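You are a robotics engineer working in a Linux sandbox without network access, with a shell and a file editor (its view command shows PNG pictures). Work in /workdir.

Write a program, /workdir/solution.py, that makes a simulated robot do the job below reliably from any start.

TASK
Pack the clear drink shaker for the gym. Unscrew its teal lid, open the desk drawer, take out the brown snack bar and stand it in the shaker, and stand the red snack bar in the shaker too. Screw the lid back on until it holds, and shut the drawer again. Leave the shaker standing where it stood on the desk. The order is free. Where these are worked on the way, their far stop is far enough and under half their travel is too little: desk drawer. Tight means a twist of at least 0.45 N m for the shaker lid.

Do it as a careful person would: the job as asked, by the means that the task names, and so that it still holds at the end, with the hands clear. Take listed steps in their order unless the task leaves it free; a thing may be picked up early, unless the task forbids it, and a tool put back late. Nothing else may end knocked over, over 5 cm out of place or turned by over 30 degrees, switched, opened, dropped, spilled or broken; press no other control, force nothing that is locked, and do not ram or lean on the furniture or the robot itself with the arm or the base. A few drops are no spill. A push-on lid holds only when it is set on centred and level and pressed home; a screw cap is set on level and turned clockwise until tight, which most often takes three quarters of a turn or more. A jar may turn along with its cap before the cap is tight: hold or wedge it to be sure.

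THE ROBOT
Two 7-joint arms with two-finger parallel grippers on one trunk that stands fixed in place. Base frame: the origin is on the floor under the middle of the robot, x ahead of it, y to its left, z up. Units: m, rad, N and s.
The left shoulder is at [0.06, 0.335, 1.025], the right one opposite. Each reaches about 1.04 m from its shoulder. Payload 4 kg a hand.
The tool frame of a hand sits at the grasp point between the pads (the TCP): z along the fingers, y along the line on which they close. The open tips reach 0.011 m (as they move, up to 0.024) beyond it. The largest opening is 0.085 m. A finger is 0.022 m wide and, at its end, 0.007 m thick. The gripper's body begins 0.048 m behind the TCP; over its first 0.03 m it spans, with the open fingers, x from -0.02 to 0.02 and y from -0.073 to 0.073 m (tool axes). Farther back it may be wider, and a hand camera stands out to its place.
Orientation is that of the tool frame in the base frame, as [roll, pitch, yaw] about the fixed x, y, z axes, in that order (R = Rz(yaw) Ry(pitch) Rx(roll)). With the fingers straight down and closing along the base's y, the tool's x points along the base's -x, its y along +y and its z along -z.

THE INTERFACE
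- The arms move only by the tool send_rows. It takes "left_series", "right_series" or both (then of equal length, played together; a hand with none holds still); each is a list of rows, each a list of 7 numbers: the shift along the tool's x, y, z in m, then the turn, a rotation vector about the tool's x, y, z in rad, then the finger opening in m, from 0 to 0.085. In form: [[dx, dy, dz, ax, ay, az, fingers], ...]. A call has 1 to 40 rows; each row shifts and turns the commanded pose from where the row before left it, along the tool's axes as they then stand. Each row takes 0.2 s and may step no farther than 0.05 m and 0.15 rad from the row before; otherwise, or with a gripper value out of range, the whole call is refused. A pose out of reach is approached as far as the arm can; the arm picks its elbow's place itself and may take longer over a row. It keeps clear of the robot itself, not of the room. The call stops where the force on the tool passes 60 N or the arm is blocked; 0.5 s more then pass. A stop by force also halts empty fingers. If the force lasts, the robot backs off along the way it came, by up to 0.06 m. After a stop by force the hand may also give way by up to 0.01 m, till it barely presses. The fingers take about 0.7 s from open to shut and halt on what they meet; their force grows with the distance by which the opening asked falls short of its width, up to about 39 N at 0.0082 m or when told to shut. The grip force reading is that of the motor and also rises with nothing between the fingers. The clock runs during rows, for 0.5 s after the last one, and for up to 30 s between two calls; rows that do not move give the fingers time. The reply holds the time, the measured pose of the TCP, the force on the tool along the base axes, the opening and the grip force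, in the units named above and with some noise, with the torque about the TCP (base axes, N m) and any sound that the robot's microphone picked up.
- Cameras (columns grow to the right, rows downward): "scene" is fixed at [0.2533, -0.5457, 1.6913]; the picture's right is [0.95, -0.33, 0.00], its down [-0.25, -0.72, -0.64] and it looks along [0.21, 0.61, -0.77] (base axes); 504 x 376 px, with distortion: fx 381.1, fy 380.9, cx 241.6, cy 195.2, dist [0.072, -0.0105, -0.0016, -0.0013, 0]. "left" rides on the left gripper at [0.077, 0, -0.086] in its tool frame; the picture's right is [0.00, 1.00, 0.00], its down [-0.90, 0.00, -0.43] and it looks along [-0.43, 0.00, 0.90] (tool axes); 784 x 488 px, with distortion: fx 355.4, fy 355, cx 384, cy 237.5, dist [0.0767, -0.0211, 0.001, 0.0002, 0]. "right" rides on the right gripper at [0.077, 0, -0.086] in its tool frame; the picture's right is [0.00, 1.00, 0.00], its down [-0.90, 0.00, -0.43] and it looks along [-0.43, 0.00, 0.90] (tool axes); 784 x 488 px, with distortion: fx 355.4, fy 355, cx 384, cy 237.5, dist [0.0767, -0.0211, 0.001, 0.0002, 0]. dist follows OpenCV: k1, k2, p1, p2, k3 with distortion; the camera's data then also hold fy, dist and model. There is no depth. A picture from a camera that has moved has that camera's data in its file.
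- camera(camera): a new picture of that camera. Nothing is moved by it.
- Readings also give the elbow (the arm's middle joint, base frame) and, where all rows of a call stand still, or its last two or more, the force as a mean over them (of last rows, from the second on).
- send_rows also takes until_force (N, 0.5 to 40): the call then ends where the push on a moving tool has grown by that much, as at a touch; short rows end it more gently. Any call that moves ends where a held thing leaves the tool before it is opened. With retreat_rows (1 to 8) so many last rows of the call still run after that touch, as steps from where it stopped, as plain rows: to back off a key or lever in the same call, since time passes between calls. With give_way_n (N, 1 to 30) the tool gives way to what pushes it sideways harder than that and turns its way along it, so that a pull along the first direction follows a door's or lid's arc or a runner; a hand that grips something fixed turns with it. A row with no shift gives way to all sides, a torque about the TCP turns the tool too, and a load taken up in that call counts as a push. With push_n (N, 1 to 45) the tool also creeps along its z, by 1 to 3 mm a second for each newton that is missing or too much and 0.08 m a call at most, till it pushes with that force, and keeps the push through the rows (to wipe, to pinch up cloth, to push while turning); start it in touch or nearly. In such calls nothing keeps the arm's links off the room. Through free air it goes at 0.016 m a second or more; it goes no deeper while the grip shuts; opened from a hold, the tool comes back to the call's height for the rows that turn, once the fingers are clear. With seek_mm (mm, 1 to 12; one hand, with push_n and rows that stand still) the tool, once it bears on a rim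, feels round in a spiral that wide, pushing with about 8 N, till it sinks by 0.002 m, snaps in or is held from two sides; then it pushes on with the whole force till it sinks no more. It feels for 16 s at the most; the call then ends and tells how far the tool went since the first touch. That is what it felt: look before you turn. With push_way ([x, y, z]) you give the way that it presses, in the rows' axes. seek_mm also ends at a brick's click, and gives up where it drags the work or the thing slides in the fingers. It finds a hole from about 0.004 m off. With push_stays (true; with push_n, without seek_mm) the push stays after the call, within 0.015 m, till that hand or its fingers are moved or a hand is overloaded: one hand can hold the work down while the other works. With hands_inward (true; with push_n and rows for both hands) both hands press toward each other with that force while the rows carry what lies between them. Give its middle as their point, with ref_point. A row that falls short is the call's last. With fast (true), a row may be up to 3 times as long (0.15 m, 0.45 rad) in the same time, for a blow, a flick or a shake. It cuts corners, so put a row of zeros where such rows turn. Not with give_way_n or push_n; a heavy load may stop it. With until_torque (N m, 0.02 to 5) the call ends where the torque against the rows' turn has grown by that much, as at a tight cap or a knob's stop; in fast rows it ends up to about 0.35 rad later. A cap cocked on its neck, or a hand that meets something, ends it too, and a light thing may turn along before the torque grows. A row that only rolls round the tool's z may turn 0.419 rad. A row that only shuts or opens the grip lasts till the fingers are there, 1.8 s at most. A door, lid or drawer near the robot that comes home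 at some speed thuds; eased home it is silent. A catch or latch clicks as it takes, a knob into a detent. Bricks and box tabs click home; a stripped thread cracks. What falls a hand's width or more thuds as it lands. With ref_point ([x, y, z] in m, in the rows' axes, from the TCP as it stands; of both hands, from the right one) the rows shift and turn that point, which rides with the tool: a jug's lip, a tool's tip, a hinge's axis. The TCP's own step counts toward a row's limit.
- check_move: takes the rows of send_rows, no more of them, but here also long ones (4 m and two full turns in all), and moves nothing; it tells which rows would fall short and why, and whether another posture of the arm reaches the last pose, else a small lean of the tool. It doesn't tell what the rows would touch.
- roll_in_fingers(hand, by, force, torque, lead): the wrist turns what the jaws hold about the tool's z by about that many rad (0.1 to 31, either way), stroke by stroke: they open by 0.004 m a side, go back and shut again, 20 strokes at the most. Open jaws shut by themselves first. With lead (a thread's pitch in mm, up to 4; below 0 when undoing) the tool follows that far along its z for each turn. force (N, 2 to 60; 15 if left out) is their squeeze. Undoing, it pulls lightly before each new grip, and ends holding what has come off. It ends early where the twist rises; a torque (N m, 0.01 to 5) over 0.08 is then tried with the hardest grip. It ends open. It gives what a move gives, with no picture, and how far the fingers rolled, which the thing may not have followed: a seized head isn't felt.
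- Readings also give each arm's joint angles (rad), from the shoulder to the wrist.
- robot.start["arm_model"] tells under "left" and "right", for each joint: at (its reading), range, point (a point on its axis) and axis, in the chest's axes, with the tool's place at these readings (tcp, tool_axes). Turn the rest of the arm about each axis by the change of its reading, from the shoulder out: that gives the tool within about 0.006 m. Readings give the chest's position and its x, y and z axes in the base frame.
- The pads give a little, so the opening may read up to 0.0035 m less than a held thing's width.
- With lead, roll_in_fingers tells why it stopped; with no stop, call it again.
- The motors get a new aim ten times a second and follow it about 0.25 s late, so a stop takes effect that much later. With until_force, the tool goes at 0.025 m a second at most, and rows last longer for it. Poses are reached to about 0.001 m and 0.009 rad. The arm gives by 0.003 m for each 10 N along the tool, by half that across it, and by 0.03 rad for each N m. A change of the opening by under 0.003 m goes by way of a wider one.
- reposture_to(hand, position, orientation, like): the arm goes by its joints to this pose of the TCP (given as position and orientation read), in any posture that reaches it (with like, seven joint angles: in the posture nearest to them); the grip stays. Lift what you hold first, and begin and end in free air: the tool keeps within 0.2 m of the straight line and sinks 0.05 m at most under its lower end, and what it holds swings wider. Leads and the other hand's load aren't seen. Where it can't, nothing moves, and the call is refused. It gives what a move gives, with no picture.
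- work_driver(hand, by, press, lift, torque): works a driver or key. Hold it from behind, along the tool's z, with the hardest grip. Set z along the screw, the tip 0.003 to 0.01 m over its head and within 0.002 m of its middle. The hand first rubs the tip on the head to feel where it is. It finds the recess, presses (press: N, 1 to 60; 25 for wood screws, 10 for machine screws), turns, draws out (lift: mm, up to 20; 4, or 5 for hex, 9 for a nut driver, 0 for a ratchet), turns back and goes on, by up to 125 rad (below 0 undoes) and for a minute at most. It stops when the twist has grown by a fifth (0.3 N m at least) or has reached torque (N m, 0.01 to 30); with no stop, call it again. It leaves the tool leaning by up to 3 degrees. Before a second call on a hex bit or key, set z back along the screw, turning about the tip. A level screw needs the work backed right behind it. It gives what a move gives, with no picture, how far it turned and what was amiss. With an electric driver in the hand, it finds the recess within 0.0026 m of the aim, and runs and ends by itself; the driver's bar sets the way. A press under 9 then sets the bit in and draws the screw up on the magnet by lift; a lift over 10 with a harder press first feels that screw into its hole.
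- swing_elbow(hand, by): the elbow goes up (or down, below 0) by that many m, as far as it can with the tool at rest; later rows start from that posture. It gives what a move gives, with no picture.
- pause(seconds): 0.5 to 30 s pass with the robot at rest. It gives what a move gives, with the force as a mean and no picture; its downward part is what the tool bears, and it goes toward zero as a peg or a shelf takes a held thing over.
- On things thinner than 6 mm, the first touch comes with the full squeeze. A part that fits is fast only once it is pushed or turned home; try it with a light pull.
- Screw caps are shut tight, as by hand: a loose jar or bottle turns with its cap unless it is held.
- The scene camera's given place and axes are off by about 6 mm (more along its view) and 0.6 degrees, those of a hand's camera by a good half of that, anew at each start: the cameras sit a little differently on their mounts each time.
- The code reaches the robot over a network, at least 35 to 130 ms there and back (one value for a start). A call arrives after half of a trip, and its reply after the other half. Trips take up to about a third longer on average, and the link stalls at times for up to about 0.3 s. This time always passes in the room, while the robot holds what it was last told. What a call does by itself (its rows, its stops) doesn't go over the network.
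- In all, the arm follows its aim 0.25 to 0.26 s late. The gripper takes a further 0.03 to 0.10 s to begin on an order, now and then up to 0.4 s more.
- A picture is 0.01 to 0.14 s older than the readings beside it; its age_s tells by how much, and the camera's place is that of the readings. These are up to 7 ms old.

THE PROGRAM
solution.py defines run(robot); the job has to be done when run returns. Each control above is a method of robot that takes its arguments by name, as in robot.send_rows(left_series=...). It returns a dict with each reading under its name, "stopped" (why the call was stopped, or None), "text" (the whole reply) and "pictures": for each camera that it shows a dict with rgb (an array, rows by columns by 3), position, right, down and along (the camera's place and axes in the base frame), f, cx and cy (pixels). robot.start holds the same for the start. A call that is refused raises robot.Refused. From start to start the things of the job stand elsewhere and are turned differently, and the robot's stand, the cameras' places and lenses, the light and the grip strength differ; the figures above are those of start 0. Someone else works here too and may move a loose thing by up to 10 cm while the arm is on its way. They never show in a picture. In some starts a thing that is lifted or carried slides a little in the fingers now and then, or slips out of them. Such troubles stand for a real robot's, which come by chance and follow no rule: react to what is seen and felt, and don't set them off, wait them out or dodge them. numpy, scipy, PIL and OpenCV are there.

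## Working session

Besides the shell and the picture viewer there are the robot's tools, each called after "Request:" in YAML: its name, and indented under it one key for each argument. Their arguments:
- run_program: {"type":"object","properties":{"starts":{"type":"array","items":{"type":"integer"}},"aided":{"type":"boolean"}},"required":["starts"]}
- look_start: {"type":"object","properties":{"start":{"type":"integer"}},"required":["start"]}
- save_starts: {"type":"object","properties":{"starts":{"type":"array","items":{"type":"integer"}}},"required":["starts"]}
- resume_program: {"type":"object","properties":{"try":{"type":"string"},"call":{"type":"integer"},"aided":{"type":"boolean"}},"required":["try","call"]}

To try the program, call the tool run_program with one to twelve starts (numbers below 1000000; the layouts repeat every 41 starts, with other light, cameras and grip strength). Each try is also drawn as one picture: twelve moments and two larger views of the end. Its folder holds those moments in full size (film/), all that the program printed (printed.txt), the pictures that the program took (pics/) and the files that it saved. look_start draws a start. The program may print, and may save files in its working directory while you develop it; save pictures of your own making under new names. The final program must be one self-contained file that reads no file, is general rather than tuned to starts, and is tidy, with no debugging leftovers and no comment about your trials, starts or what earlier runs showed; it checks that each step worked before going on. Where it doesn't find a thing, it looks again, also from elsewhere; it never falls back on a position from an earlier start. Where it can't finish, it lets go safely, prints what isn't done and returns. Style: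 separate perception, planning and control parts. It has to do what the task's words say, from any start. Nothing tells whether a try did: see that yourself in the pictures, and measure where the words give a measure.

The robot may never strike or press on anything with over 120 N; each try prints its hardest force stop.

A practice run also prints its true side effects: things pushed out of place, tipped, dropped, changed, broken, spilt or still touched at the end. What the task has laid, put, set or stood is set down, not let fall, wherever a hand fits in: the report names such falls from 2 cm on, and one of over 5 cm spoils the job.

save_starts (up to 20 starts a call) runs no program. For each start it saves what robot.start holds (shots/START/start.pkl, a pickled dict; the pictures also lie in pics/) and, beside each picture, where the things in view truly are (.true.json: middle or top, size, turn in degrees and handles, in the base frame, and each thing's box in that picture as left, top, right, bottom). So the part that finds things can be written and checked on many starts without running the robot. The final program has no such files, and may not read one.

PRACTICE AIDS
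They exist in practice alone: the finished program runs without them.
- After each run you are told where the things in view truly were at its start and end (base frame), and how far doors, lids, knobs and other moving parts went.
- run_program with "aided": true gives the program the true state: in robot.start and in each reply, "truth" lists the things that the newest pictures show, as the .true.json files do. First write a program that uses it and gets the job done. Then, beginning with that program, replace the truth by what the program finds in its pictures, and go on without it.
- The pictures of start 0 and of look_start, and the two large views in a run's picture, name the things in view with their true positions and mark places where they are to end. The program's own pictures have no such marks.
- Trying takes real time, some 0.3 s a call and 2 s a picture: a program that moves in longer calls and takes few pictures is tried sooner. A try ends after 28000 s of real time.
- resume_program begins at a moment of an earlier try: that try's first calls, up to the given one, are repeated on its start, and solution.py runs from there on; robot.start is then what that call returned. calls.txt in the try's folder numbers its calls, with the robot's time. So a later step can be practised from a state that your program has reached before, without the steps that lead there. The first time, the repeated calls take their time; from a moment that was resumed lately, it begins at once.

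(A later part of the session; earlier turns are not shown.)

```bash
cd /workdir && ls && wc -l src/* dev/*.py && cat src/a_head.py && cat build
```

```text
__pycache__
build
dev
pics
runs
shots
solution.py
src
start0
tab.py
   139 src/a_head.py
   431 src/b_see.py
   393 src/c_plan.py
   135 src/d_ctrl.py
   702 src/e_job.py
    89 dev/base.py
    13 dev/bv.py
    33 dev/cal.py
  1800 dev/core.py
    29 dev/data.py
    94 dev/dbg.py
    80 dev/dry.py
    18 dev/e1.py
     7 dev/e2.py
    39 dev/e3.py
    20 dev/e4.py
    19 dev/e5.py
    20 dev/feat.py
    80 dev/hook.py
     8 dev/mont.py
    23 dev/ringfit.py
    13 dev/rv.py
    23 dev/stub.py
     9 dev/t1.py
    19 dev/t2.py
    22 dev/t3.py
    29 dev/tbar.py
    12 dev/tdesk.py
    25 dev/tsh.py
    12 dev/vb.py
    22 dev/wire.py
     6 dev/x1.py
    12 dev/x2.py
     6 dev/x3.py
     4 dev/x4.py
  4386 total
"""Pack two snack bars into a screw-top shaker with a two-armed robot.

Parts: geometry helpers, perception (pictures to places), planning (places to
arm postures and paths), control (paths to robot calls) and the job itself.
"""
import itertools

import cv2
import numpy as np
from scipy.optimize import least_squares
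from scipy.spatial.transform import Rotation

HANDS = ("left", "right")
UP = np.array([0.0, 0.0, 1.0])
deg = np.radians

# The gripper (m).
WIDE = 0.085
CAMERA_PLACE, CAMERA_PITCH = (0.077, 0.0, -0.086), -0.445
PLATE = ((-0.12, -0.462, 0.69), (0.165, 0.462, 0.745))

# The things of the job (m).
SHAKER_RADIUS = 0.041
SHAKER_RIM = 0.168
SHAKER_WAIST = 0.075
LID_RADIUS = 0.0378
LID_HEIGHT = 0.020
LID_TOP = 0.171
RING_RADIUS, RING_TUBE, RING_HEIGHT = 0.0368, 0.0009, 0.1473
BAR_LENGTH, BAR_WIDTH, BAR_THICK = 0.125, 0.034, 0.021
BAR_FIN = 0.018

# The desk, in its own frame: origin on the floor under the middle of the shut
# drawer, x into the desk, y to the left (m).
DESK_TOP = 0.780
DESK_EDGE = -0.148
DESK_LIP = (-0.174, 0.728)
HANDLE = np.array([-0.179, -0.244, 0.660])
DRAWER_TRAVEL = 0.30
DRAWER_FLOOR = 0.646
DRAWER_RIM = 0.726
DRAWER_HALF = 0.30
DRAWER_FRONT = -0.157
DRAWER_BACK = 0.23
DRAWER_WALL = 0.025
LAMP = np.array([0.25, -0.51])
LAPTOP = np.array([(0.205, 0.012, 0.795), (0.205, -0.327, 0.795), (0.43, -0.327, 0.795), (0.43, 0.012, 0.795)])
DESK_OUTLINE = np.array([(x, y, DESK_TOP) for x, y in (
    (-0.167, 0.385), (-0.157, -0.465), (-0.11, -0.55), (-0.03, -0.64), (0.05, -0.685), (0.12, -0.695), (0.22, -0.675),
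    (0.31, -0.62), (0.375, -0.53), (0.425, -0.40), (0.415, 0.32), (0.35, 0.45), (0.27, 0.55), (0.17, 0.595),
    (0.05, 0.59), (-0.04, 0.54), (-0.12, 0.46))])


class Trouble(Exception):
    """A step could not be done."""


# ================================================================ geometry

def unit(v):
    v = np.asarray(v, float)
    return v / np.linalg.norm(v, axis=-1, keepdims=True)


def turn(vector):
    return Rotation.from_rotvec(vector).as_matrix()


def turn_of(matrix):
    return Rotation.from_matrix(matrix).as_rotvec()


def pose(position=(0, 0, 0), axes=None):
    frame = np.eye(4)
    frame[:3, 3] = position
    if axes is not None:
        frame[:3, :3] = axes
    return frame


def spin(x=0.0, y=0.0, z=0.0):
    return pose(axes=turn([x, y, z]))


def inverse(frame):
    return np.linalg.inv(frame)


def carry(frame, points):
    """Points given in a frame, in that frame's parent."""
    return np.asarray(points, float) @ frame[:3, :3].T + frame[:3, 3]


def shifted(frame, by):
    """The frame moved along the base axes."""
    return pose(frame[:3, 3] + by, frame[:3, :3])


def backed(frame, distance):
    """A tool pose drawn back along the fingers."""
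    return frame @ pose([0, 0, -distance])


def heading(vector):
    return float(np.arctan2(vector[1], vector[0]))


def level(angle):
    return np.array([np.cos(angle), np.sin(angle), 0.0])


def wrap(angle, period=2 * np.pi):
    return (angle + period / 2) % period - period / 2


def aim(azimuth, tilt, roll=0.0):
    """Tool axes with the fingers tilted from straight down toward an azimuth; at roll 0 the camera is on top."""
    z = np.sin(tilt) * level(azimuth) - np.cos(tilt) * UP
    y = level(azimuth - np.pi / 2)
    return np.column_stack([np.cross(y, z), y, z]) @ turn([0, 0, roll])


def gap(a, b):
    """Distance and angle between two frames."""
    return np.linalg.norm(a[:3, 3] - b[:3, 3]), np.linalg.norm(turn_of(a[:3, :3].T @ b[:3, :3]))


def blend(a, b, share):
    """The frames that lie a share of the way from a to b; also for stacks of frames."""
    swing = turn_of(np.swapaxes(a[..., :3, :3], -1, -2) @ b[..., :3, :3])
    out = a + share * (b - a)
    out[..., :3, :3] = a[..., :3, :3] @ turn(share * swing)
    return out


def ring(radius, z=0.0, count=48):
    angle = np.linspace(0, 2 * np.pi, count, endpoint=False)
    return np.column_stack([radius * np.cos(angle), radius * np.sin(angle), np.full(count, z)])

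#!/bin/bash
# build [stub] [extra files] : development build of solution.py
cd /workdir
if [ "$1" = final ]; then cat src/a_head.py src/b_see.py src/c_plan.py src/d_ctrl.py src/e_job.py > solution.py; exit; fi
cat src/a_head.py $(ls src/b_see.py 2>/dev/null) src/c_plan.py src/d_ctrl.py src/e_job.py > dev/core.py
cat dev/core.py dev/hook.py $(for f in "$@"; do echo dev/$f.py; done) > solution.py
python -m py_compile solution.py
```

```bash
cd /workdir && cat src/b_see.py
```

```text
# ================================================================ perception

def sample(image, pixels):
    spots = pixels.astype(np.float32).reshape(-1, pixels.shape[-2], 2)
    parts = [cv2.remap(image, spots[i:i + 30000], None, cv2.INTER_LINEAR) for i in range(0, len(spots), 30000)]
    return np.concatenate(parts).reshape(pixels.shape[:-1] + image.shape[2:])


def disc(size):
    return cv2.getStructuringElement(cv2.MORPH_ELLIPSE, (int(size) | 1,) * 2)


class View:
    """A picture, its camera, and the part of it that the robot does not hide."""

    def __init__(self, picture, nudge=0.0):
        self.rgb = cv2.GaussianBlur(picture["rgb"].astype(np.float32), (0, 0), 0.7)
        self.place = np.array(picture["position"]) + nudge
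        self.axes = np.array([picture[name] for name in ("right", "down", "along")])
        self.focal = np.array([picture["f"], picture.get("fy", picture["f"])])
        self.centre = np.array([picture["cx"], picture["cy"]])
        self.lens = picture.get("dist", np.zeros(5))
        self.clear = np.ones(self.rgb.shape[:2], np.float32)

    def project(self, points):
        local = (points - self.place) @ self.axes.T
        x, y = np.moveaxis(local[..., :2] / np.maximum(local[..., 2:], 1e-4), -1, 0)
        k1, k2, p1, p2, k3 = self.lens
        r = np.minimum(x * x + y * y, 2.0)
        gain = 1 + r * (k1 + r * (k2 + r * k3)) + 2 * (p1 * y.clip(-2, 2) + p2 * x.clip(-2, 2))
        return np.clip(np.stack([x * gain + p2 * r, y * gain + p1 * r], -1), -30, 30) * self.focal + self.centre

    def hide(self, points):
        """Leave out what lies behind a convex body."""
        points = points[(points - self.place) @ self.axes[2] > 0.01]
        if len(points) > 2:
            cv2.fillConvexPoly(self.clear, cv2.convexHull(self.project(points).round().astype(np.int32)), 0.0)

    def hide_balls(self, balls):
        for *centre, radius in balls:
            self.hide(centre + 1.05 * radius * unit(lattice((1, 1, 1), 1)[1:]))


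class Plan:
    """A view redrawn on a rectangle in the level plane of a frame, as if seen from above."""

    def __init__(self, view, frame, low, high, pitch):
        self.frame, self.low, self.pitch = frame, np.array(low), pitch
        self.eye = carry(inverse(frame), view.place)
        x, y = np.meshgrid(*(np.arange(a, b, pitch) for a, b in zip(low, high)))
        self.spots = np.dstack([x, y, np.zeros_like(x)])
        pixels = view.project(carry(frame, self.spots))
        self.rgb, self.clear = sample(view.rgb, pixels), np.float32(sample(view.clear, pixels) > 0.99)

    def project(self, points):
        ray = carry(inverse(self.frame), points) - self.eye
        return ((self.eye - ray * self.eye[2] / np.minimum(ray[..., 2:], -1e-3))[..., :2] - self.low) / self.pitch

    def crossings(self, height):
        """Where the lines of sight to the spots pass a height above the floor."""
        share = min(1.0, (height - self.frame[2, 3]) / self.eye[2])
        return np.moveaxis(self.spots + share * (self.eye - self.spots), -1, 0)[:2]

    def covered(self, body):
        """The part of the plan that a convex body covers."""
        hull = cv2.convexHull(self.project(body).round().astype(np.int32))
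        return cv2.fillConvexPoly(np.zeros_like(self.clear), hull, 1.0)


def nudged(frame, moves):
    """The frame after each of some moves (a shift and a turn, in its own axes)."""
    steps = np.tile(np.eye(4), (len(moves), 1, 1))
    steps[:, :3, :3], steps[:, :3, 3] = turn(moves[:, 3:]), moves[:, :3]
    return frame @ steps


def lattice(steps, counts):
    """All moves of up to so many steps either way along each axis whose step is not zero; the first is no move."""
    counts = np.broadcast_to(counts, len(steps)) * np.not_equal(steps, 0)
    return np.array(list(itertools.product(*(sorted(range(-n, n + 1), key=abs) for n in counts)))) * np.array(steps)


def settle(frame, score, steps, counts=2):
    """Move a frame to where a score is highest: over a lattice of moves first, and on by ever smaller steps."""
    moves = lattice(steps, counts)
    for size in (1, 0.5, 0.5, 0.25, 0.25, 0.125):
        trials = nudged(frame, moves)
        frame = trials[score(trials).argmax()]
        moves = size * lattice(steps, 1)
    return frame


def carry_all(frames, points):
    return points @ np.swapaxes(frames[:, :3, :3], 1, 2) + frames[:, None, :3, 3]


class Edges:
    """Spots along straight edges of a thing, each with its outward direction in one view."""

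    def __init__(self, view, frame, starts, ends, spacing=5.0):
        def pixels(points):
            return view.project(carry(frame, points))

        counts = np.clip(np.linalg.norm(pixels(ends) - pixels(starts), axis=1) / spacing, 1, 40).astype(int)
        runs = np.repeat(ends - starts, counts, axis=0)
        shares = np.concatenate([(np.arange(count) + 0.5) / count for count in counts])
        self.points = np.repeat(starts, counts, axis=0) + runs * shares[:, None]
        self.normals = unit(pixels(self.points + 0.01 * runs) - pixels(self.points) + 1e-9)[:, ::-1] * [-1, 1]
        self.view = view

    @classmethod
    def around(cls, view, frame, corners):
        """The edges of a level polygon whose corners run anticlockwise."""
        return cls(view, frame, corners, np.roll(corners, -1, axis=0))

    @classmethod
    def silhouette(cls, view, frame, body):
        """The outline of a convex body."""
        pixels = view.project(carry(frame, body)).astype(np.float32)
        return cls.around(view, frame, body[cv2.convexHull(pixels, clockwise=True, returnPoints=False)[:, 0]])

    def contrast(self, image, frames, reach):
        """For each frame and spot, how much higher the image is just inside than just outside; 0 where hidden."""
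        pixels = self.view.project(carry_all(frames, self.points))
        inner, outer = pixels - reach * self.normals, pixels + reach * self.normals
        step = sample(image, inner) - sample(image, outer)
        if image.ndim == 3:
            step = np.linalg.norm(step, axis=-1)
        return step * (sample(self.view.clear, inner) * sample(self.view.clear, outer) > 0.99)

    def match(self, image, reach, scale):
        """A score for frames, from 0 to 1: the share of the edges that shows a contrast of about this scale."""
        return lambda frames: np.tanh(self.contrast(image, frames, reach).clip(0) / scale).mean(1)


def box(x, y, z):
    return np.array(list(itertools.product(x, y, z)))


def finger_bodies(width):
    """Convex bodies, in the tool frame, that cover the fingers and the palm."""
    inner, tip = width / 2 - 0.001, tip_reach(width) + 0.001
    pad = box((-0.012, 0.012), (inner, inner + 0.011), (tip - 0.04, tip))
    heel = box((-0.014, 0.016), (inner, inner + 0.021), (tip - 0.036,))
    back = np.vstack([heel, box((-0.008, 0.008), (inner + 0.016,), (tip - 0.006,))])
    link = np.vstack([heel, box((-0.02, 0.02), (0.008, 0.058 + 0.2 * width), (-0.06,))])
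    palm = box((-0.02, 0.034), (0, 0.03), (-0.07, -0.058))
    return [body * [1, side, 1] for side in (1, -1) for body in (pad, back, link, palm)]


# Straight edges of a fully open finger's pad, in the tool frame: start and end of each.
PAD_EDGES = np.array([
    [(0.011, 0.0442, -0.026), (0.011, 0.0442, 0.006)], [(0.011, 0.0493, -0.026), (0.011, 0.0493, 0.006)],
    [(0.011, 0.0445, -0.0264), (0.011, 0.049, -0.0264)], [(0.011, 0.0435, 0.0079), (0.011, 0.0485, 0.0079)],
    [(-0.011, 0.0427, -0.02), (-0.011, 0.0427, 0.005)], [(-0.006, 0.0425, 0.0108), (0.007, 0.0425, 0.0108)]])


class Eye:
    """A hand's camera, which learns how it sits on its mount from the finger pads in its pictures."""

    def __init__(self):
        self.offset, self.match = np.zeros(3), 0.45

    def calibrate(self, picture, tool):
        view = View(picture)
        edges = Edges(view, tool, *np.vstack([PAD_EDGES, PAD_EDGES * [1, -1, 1]]).transpose(1, 0, 2), spacing=3.0)
        seen = settle(tool, edges.match(view.rgb, 2.5, 60), (0.0014, 0.0012, 0.002, 0, 0, 0), 7)
        match = edges.match(view.rgb, 1.3, 60)
        seen = settle(seen, match, (0.0005, 0.0005, 0.0007, 0, 0, 0))
        if match(seen[None])[0] > self.match:
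            self.offset, self.match = -(inverse(tool) @ seen)[:3, 3], match(seen[None])[0]

    def view(self, picture, tool, width):
        if width > WIDE - 0.001 and self.match < 0.8:
            self.calibrate(picture, tool)
        view = View(picture, tool[:3, :3] @ self.offset)
        for body in finger_bodies(width):
            view.hide(carry(tool, body))
        return view


# ---------------------------------------------------------------- the desk

def woodiness(rgb):
    return rgb[..., 0] - rgb[..., 1]


def find_desk(views):
    """The desk's frame, from the outline of its red wooden top and of the laptop on it, or None."""
    pitch, half = 0.01, 90
    plans = [Plan(view, pose(DESK_TOP * UP), (-0.1, -1.5), (2.0, 1.8), pitch) for view in views]
    seen = sum(plan.clear for plan in plans)
    wood = sum(woodiness(plan.rgb) * plan.clear for plan in plans) / np.maximum(seen, 1)
    vote = np.float32(np.tanh(6 * (wood / max(1.0, np.percentile(wood[seen > 0], 97)) - 0.62)) * (seen > 0))
    options = []
    for yaw in deg(np.arange(-75, 76, 3)):
        top, laptop = (cv2.fillPoly(np.zeros((2 * half + 1,) * 2, np.float32),
                                    [(carry(spin(z=yaw), corners)[:, :2] / pitch + half).round().astype(np.int32)], 1.0)
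                       for corners in (DESK_OUTLINE, LAPTOP))
        pattern = 2 * (top - 2 * laptop * top) - cv2.dilate(top, disc(0.16 / pitch))
        score = cv2.filter2D(vote, -1, pattern / top.sum(), borderType=cv2.BORDER_CONSTANT)
        options.append((score.max(), pose(plans[0].spots.reshape(-1, 3)[score.argmax()]) @ spin(z=yaw)))
    score, desk = max(options, key=lambda option: option[0])
    for reach, step, count in ((4.0, 0.012, 4), (2.0, 0.004, 2)):
        parts = [(Edges.around(view, desk, corners), sign * woodiness(view.rgb))
                 for view in views for corners, sign in ((DESK_OUTLINE, 1), (LAPTOP, -1))]
        desk = settle(desk, lambda frames: sum(np.tanh(edges.contrast(image, frames, reach).clip(0) / 50).sum(1)
                                               for edges, image in parts), (step, step, 0, 0, 0, 1.5 * step), count)
    LOG["desk"] = score
    return desk if score > 0.4 else None


# ---------------------------------------------------------------- the shaker and its lid

LID_BODY = np.vstack([ring(LID_RADIUS, z) for z in (0.0, LID_HEIGHT)])
RING_BODY = np.vstack([ring(RING_RADIUS + r, z) for r, z, _ in ring(RING_TUBE, count=8)])
CAPPED_BODY = np.vstack([RING_BODY, LID_BODY + (LID_TOP - LID_HEIGHT - RING_HEIGHT) * UP])


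def tealness(rgb):
    """0 on wood, a half on white or grey, 1 on the lid's teal."""
    red, green = rgb[..., 0], rgb[..., 1]
    return np.clip(0.5 + 2 * (green - red) / (green + red + 20), 0, 1)


def dark_tealness(rgb):
    return tealness(rgb) + 1 - rgb[..., 0] / 255


def near_arc(radius, z, spread=70, count=7):
    """Points on the side of a circle that faces -x."""
    return np.array([-radius * level(angle) + z * UP for angle in deg(np.linspace(-spread, spread, count))])


def facing_frames(view, desk, height, near):
    """Frames at a height all over the desk, or around a place on it, with x pointing away from the camera."""
    middle = (0.1, -0.05) if near is None else carry(inverse(desk), near[:3, 3])[:2]
    half = (0.27, 0.65) if near is None else (0.14, 0.14)
    x, y = np.meshgrid(*(np.arange(m - h, m + h, 0.005 if near is None else 0.003) for m, h in zip(middle, half)))
    places = carry(desk, np.column_stack([x.ravel(), y.ravel(), np.full(x.size, height)]))
    away = places - view.place
    moves = np.column_stack([places, np.zeros((x.size, 2)), np.arctan2(away[:, 1], away[:, 0])])
    return nudged(np.eye(4), moves[np.hypot(away[:, 0], away[:, 1]) > 0.02])


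def values_at(view, image, frames, points):
    return sample(image * view.clear, view.project(carry_all(frames, points)))


def lid_likeness(view, frames):
    """How well a teal band with nothing teal beside it stands on each frame."""
    teal = tealness(view.rgb)
    band = np.vstack([near_arc(LID_RADIUS, z) for z in (0.005, 0.014)] + [ring(0.03, LID_HEIGHT, 8)])
    beside = box((-0.015, 0.015), (-LID_RADIUS - 0.007, LID_RADIUS + 0.007), (0.005, 0.015))
    around = np.vstack([beside, near_arc(LID_RADIUS + 0.008, -0.01, 40)])
    return values_at(view, teal, frames, band).mean(1) - 0.7 * values_at(view, teal, frames, around).mean(1)


def ring_likeness(view, frames):
    """How well a thin teal line runs along the near side of a ring on each frame."""
    image = cv2.dilate(dark_tealness(view.rgb), disc(3))
    on, above, below = (values_at(view, image, frames, near_arc(RING_RADIUS + out, z, 85))
                        for out, z in ((0, 0), (-0.004, 0.005), (0.004, -0.005)))
    green = values_at(view, cv2.dilate(tealness(view.rgb), disc(3)), frames, near_arc(RING_RADIUS, 0, 85)).mean(1)
    return np.tanh((on - np.maximum(above, below)).clip(0) / 0.3).mean(1) * np.clip(green / 0.6, 0, 1)


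def likeliest(views, likeness, desk, height, near):
    """The highest likeness, and the view and the frame that have it."""
    options = []
    for view in views:
        frames = facing_frames(view, desk, height, near)
        scores = likeness(view, frames)
        options.append((scores.max(), view, frames[scores.argmax()]))
    return max(options, key=lambda option: option[0])


def fit_outline(view, frame, body, steps, counts):
    """Fit a teal body's outline to a view; gives the frame and the match."""
    image = dark_tealness(view.rgb)
    frame = settle(frame, Edges.silhouette(view, frame, body).match(image, 1.6, 0.3), steps, counts)
    match = Edges.silhouette(view, frame, body).match(image, 1.3, 0.3)
    frame = settle(frame, match, np.multiply(steps, 0.5), 1)
    return frame, match(frame[None])[0]


def find_shaker(views, desk, capped, near=None):
    """The frame of the shaker standing on the desk, from its teal lid or the teal ring round its neck, or None."""
    likeness, height = (lid_likeness, LID_TOP - LID_HEIGHT) if capped else (ring_likeness, RING_HEIGHT)
    score, view, frame = likeliest(views, likeness, desk, DESK_TOP + height, near)
    close = np.linalg.norm(frame[:3, 3] - view.place) < 0.35
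    frame, match = fit_outline(view, shifted(frame, (RING_HEIGHT - height) * UP), CAPPED_BODY if capped else RING_BODY,
                               (0.002, 0.0008, 0.0006, 0, 0, 0) if close else (0.003, 0.002, 0, 0, 0, 0), 8)
    LOG["shaker"] = score, match, frame[2, 3] - DESK_TOP - RING_HEIGHT
    return pose([*frame[:2, 3], DESK_TOP]) if score > 0.4 and match > 0.3 else None


def held_shaker(view, guess):
    """The frame of the shaker in the hand whose camera took the view (or None), and whether its lid is on."""
    image = dark_tealness(view.rgb)
    waist = guess @ pose([0, 0, SHAKER_WAIST])
    waist = waist @ spin(z=heading(-carry(inverse(waist), view.place)))
    lift = (RING_HEIGHT - SHAKER_WAIST) * UP

    def likeness(frames):
        on, above, below = (values_at(view, image, frames, near_arc(RING_RADIUS + RING_TUBE, z, 85, 21) + lift)
                            for z in (-0.0002, 0.0021, -0.0018))
        return np.tanh((on - np.maximum(above, below)).clip(0) / 0.4).mean(1)

    frame = settle(waist, likeness, (0.002, 0.001, 0.0007, 0, 0.02, 0), (3, 1, 28, 0, 6, 0)) @ pose(lift)
    frame, match = fit_outline(view, frame, RING_BODY, (0.0006, 0.0003, 0.0002, 0.004, 0.006, 0), (8, 3, 2, 0, 2, 0))
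    band = values_at(view, tealness(view.rgb), frame[None], near_arc(LID_RADIUS, 0.011, 60))
    LOG["held"] = match, np.median(band)
    return frame @ pose([0, 0, -RING_HEIGHT]) if match > 0.3 else None, bool(np.median(band) > 0.65)


def find_lid(views, desk, near=None):
    """The frame of the lid lying on the desk, or None."""
    score, view, frame = likeliest(views, lid_likeness, desk, DESK_TOP, near)
    frame, match = fit_outline(view, frame, LID_BODY, (0.001, 0.001, 0, 0, 0, 0), 9)
    LOG["lid"] = score, match
    return pose(frame[:3, 3]) if score > 0.4 and match > 0.3 else None


# ---------------------------------------------------------------- the bars

BAR_BODY = np.vstack([box((-0.0625, 0.0625), (-0.016, 0.016), (0,)),
                      box((-0.043, 0.043), (-0.017, 0.017), (-0.007, 0.007)),
                      box((-0.04, 0.04), (-0.012, 0.012), (-0.0105, 0.0105))])
BAR_FACE = box((-0.04, 0.04), (-0.011, 0.011), (0.0105,))


def hue(rgb):
    """0 for red, 1 for yellow; white glare leaves it as it is."""
    return np.clip((rgb[..., 1] - rgb[..., 2]) / (np.maximum(rgb[..., 0] - rgb[..., 2], 0) + 8), 0, 0.6)


def red_relief(plan):
    """From 0 on the wood to 1 on the red wrapper, its lettering wiped out."""
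    hues = hue(plan.rgb)
    wood = min(0.33, np.median(hues[plan.clear > 0]))
    red = np.clip(1.4 - 1.5 * hues / wood, 0, 1) * np.clip(woodiness(plan.rgb) / 30 - 1, 0, 1)
    return cv2.morphologyEx(red, cv2.MORPH_CLOSE, disc(0.01 / plan.pitch)) * plan.clear


def dark_relief(plan):
    """By how much each spot is darker than the wood around it, or redder than the drawer's, lettering wiped out."""
    if plan.frame[2, 3] > DESK_TOP:
        tone = -1.5 * np.log(plan.rgb[..., 0] + 10)
    else:
        tone = -np.log(plan.rgb[..., 1] + 10) - 2 * hue(plan.rgb)
    tone = cv2.morphologyEx(tone, cv2.MORPH_CLOSE, disc(0.007 / plan.pitch))
    coarse = cv2.blur(np.where(plan.clear > 0, tone, 0), (3, 3))[::3, ::3]
    ground = cv2.morphologyEx(coarse, cv2.MORPH_OPEN, disc(0.03 / plan.pitch))
    return (tone - cv2.resize(ground, None, fx=3, fy=3)[:len(tone), :tone.shape[1]]).clip(0) * plan.clear


def lettering(plan):
    """High on small light marks."""
    return cv2.morphologyEx(np.log(plan.rgb[..., 1] + 10), cv2.MORPH_TOPHAT, disc(0.012 / plan.pitch)) * plan.clear


def surface_plan(view, room, surface, near):
    """The desk's top or the drawer's floor, or the part around a place, with all left out that hides it."""
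    front = DRAWER_FRONT + DRAWER_WALL - room.pulled
    low, high = ((-0.17, -0.7), (0.43, 0.6)) if surface == DESK_TOP else ((front, -DRAWER_HALF), (0.05, DRAWER_HALF))
    if near is not None:
        middle = carry(inverse(room.desk), near[:3, 3])[:2]
        low, high = middle - 0.2, middle + 0.2
    plan = Plan(view, shifted(room.desk, (surface + BAR_THICK / 2) * UP), low, high, 0.0015)
    if surface == DESK_TOP:
        lamp = np.vstack([ring(0.12, z) + [*LAMP, 0] for z in (DESK_TOP, DESK_TOP + 0.02)])
        plan.clear *= plan.covered(carry(room.desk, DESK_OUTLINE * [0.96, 0.99, 1])) * (1 - plan.covered(carry(room.desk, lamp)))
        plan.clear *= 1 - cv2.dilate(plan.covered(carry(room.desk, LAPTOP)), disc(0.03 / plan.pitch))
        for name in room.things.keys() & {"shaker", "lid"}:
            plan.clear *= 1 - plan.covered((room.things[name][:, None, :3] + room.things[name][:, None, 3:] * 1.1
                                            * unit(lattice((1, 1, 1), 1)[1:])).reshape(-1, 3))
    else:
        for height in (surface + BAR_THICK / 2, DRAWER_RIM):
            x, y = plan.crossings(height)
            plan.clear *= (x > front + 0.003) & (np.abs(y) < DRAWER_HALF - 0.003) & (x < DRAWER_BACK - room.pulled)
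        for height in (DESK_LIP[1] + 0.004, DESK_TOP):
            plan.clear *= plan.crossings(height)[0] < DESK_LIP[0] + 0.008
    return plan


def bar_candidates(plan, evidence):
    """The few frames at which a patch of a bar's size stands out most from the surface around it."""
    evidence, pitch, half = cv2.blur(evidence, (3, 3))[::2, ::2], 2 * plan.pitch, 32
    x, y = np.meshgrid(*[pitch * np.arange(-half, half + 1)] * 2)
    yaws, scores = deg(np.arange(0, 180, 10)), []
    for yaw in yaws:
        along, across = np.abs(x * np.cos(yaw) + y * np.sin(yaw)), np.abs(y * np.cos(yaw) - x * np.sin(yaw))
        inside = (along < 0.056) & (across < 0.016)
        beside = (along < 0.056) & (across > 0.026) & (across < 0.042)
        beyond = (along > 0.07) & (along < 0.09) & (across < 0.02)
        pattern = inside / inside.sum() - 0.5 * beside / beside.sum() - 0.5 * beyond / beyond.sum()
        scores.append(cv2.filter2D(evidence, -1, np.float32(pattern), borderType=cv2.BORDER_CONSTANT))
    best, turned = np.max(scores, axis=0), np.argmax(scores, axis=0)
    for _ in range(3):
        row, column = np.unravel_index(best.argmax(), best.shape)
        if best[row, column] > 0.15:
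            yield best[row, column], plan.frame @ pose(plan.spots[2 * row, 2 * column]) @ spin(z=yaws[turned[row, column]])
        cv2.circle(best, (int(column), int(row)), int(0.05 / pitch), 0.0, -1)


def find_bar(views, room, name, surface, near=None):
    """The frame of the red or the brown bar lying on a surface, or None; its x keeps close to that of near."""
    options = []
    for view in views:
        plan = surface_plan(view, room, surface, near)
        if plan.clear.sum() * plan.pitch ** 2 < 0.01:
            continue
        relief, letters = (red_relief if name == "red bar" else dark_relief)(plan), lettering(plan)
        evidence = 0.6 * np.tanh(relief / 0.5) + 0.5 * np.tanh(cv2.blur(letters, (5, 5)) / 0.15)
        for likeness, frame in bar_candidates(plan, evidence):
            for reach, step, count in ((2.5, 0.002, 5), (1.3, 0.001, 2)):
                match = Edges.silhouette(plan, frame, BAR_BODY).match(relief, reach, 0.15 * reach)
                frame = settle(frame, match, (1.5 * step, step, 0, 0, 0, 15 * step), count)
            face = plan.covered(carry(frame, BAR_FACE)) * plan.clear > 0
            whole = plan.covered(carry(frame, 0.8 * BAR_BODY)) * plan.clear > 0
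            if face.sum() > 100:
                options.append((likeness + match(frame[None])[0] + 3 * min(letters[face].mean(), 0.2), frame, likeness, np.percentile(hue(plan.rgb[whole]), 30)))
    LOG["bar"] = options
    options = [option for option in options if (option[3] < 0.2) == (name == "red bar")]
    score, frame = max(options, key=lambda option: option[0], default=(0, None))[:2]
    if score < 1.25:
        return None
    return frame @ spin(z=np.pi) if near is not None and frame[:3, 0] @ near[:3, 0] < 0 else frame
LOG = {}
```

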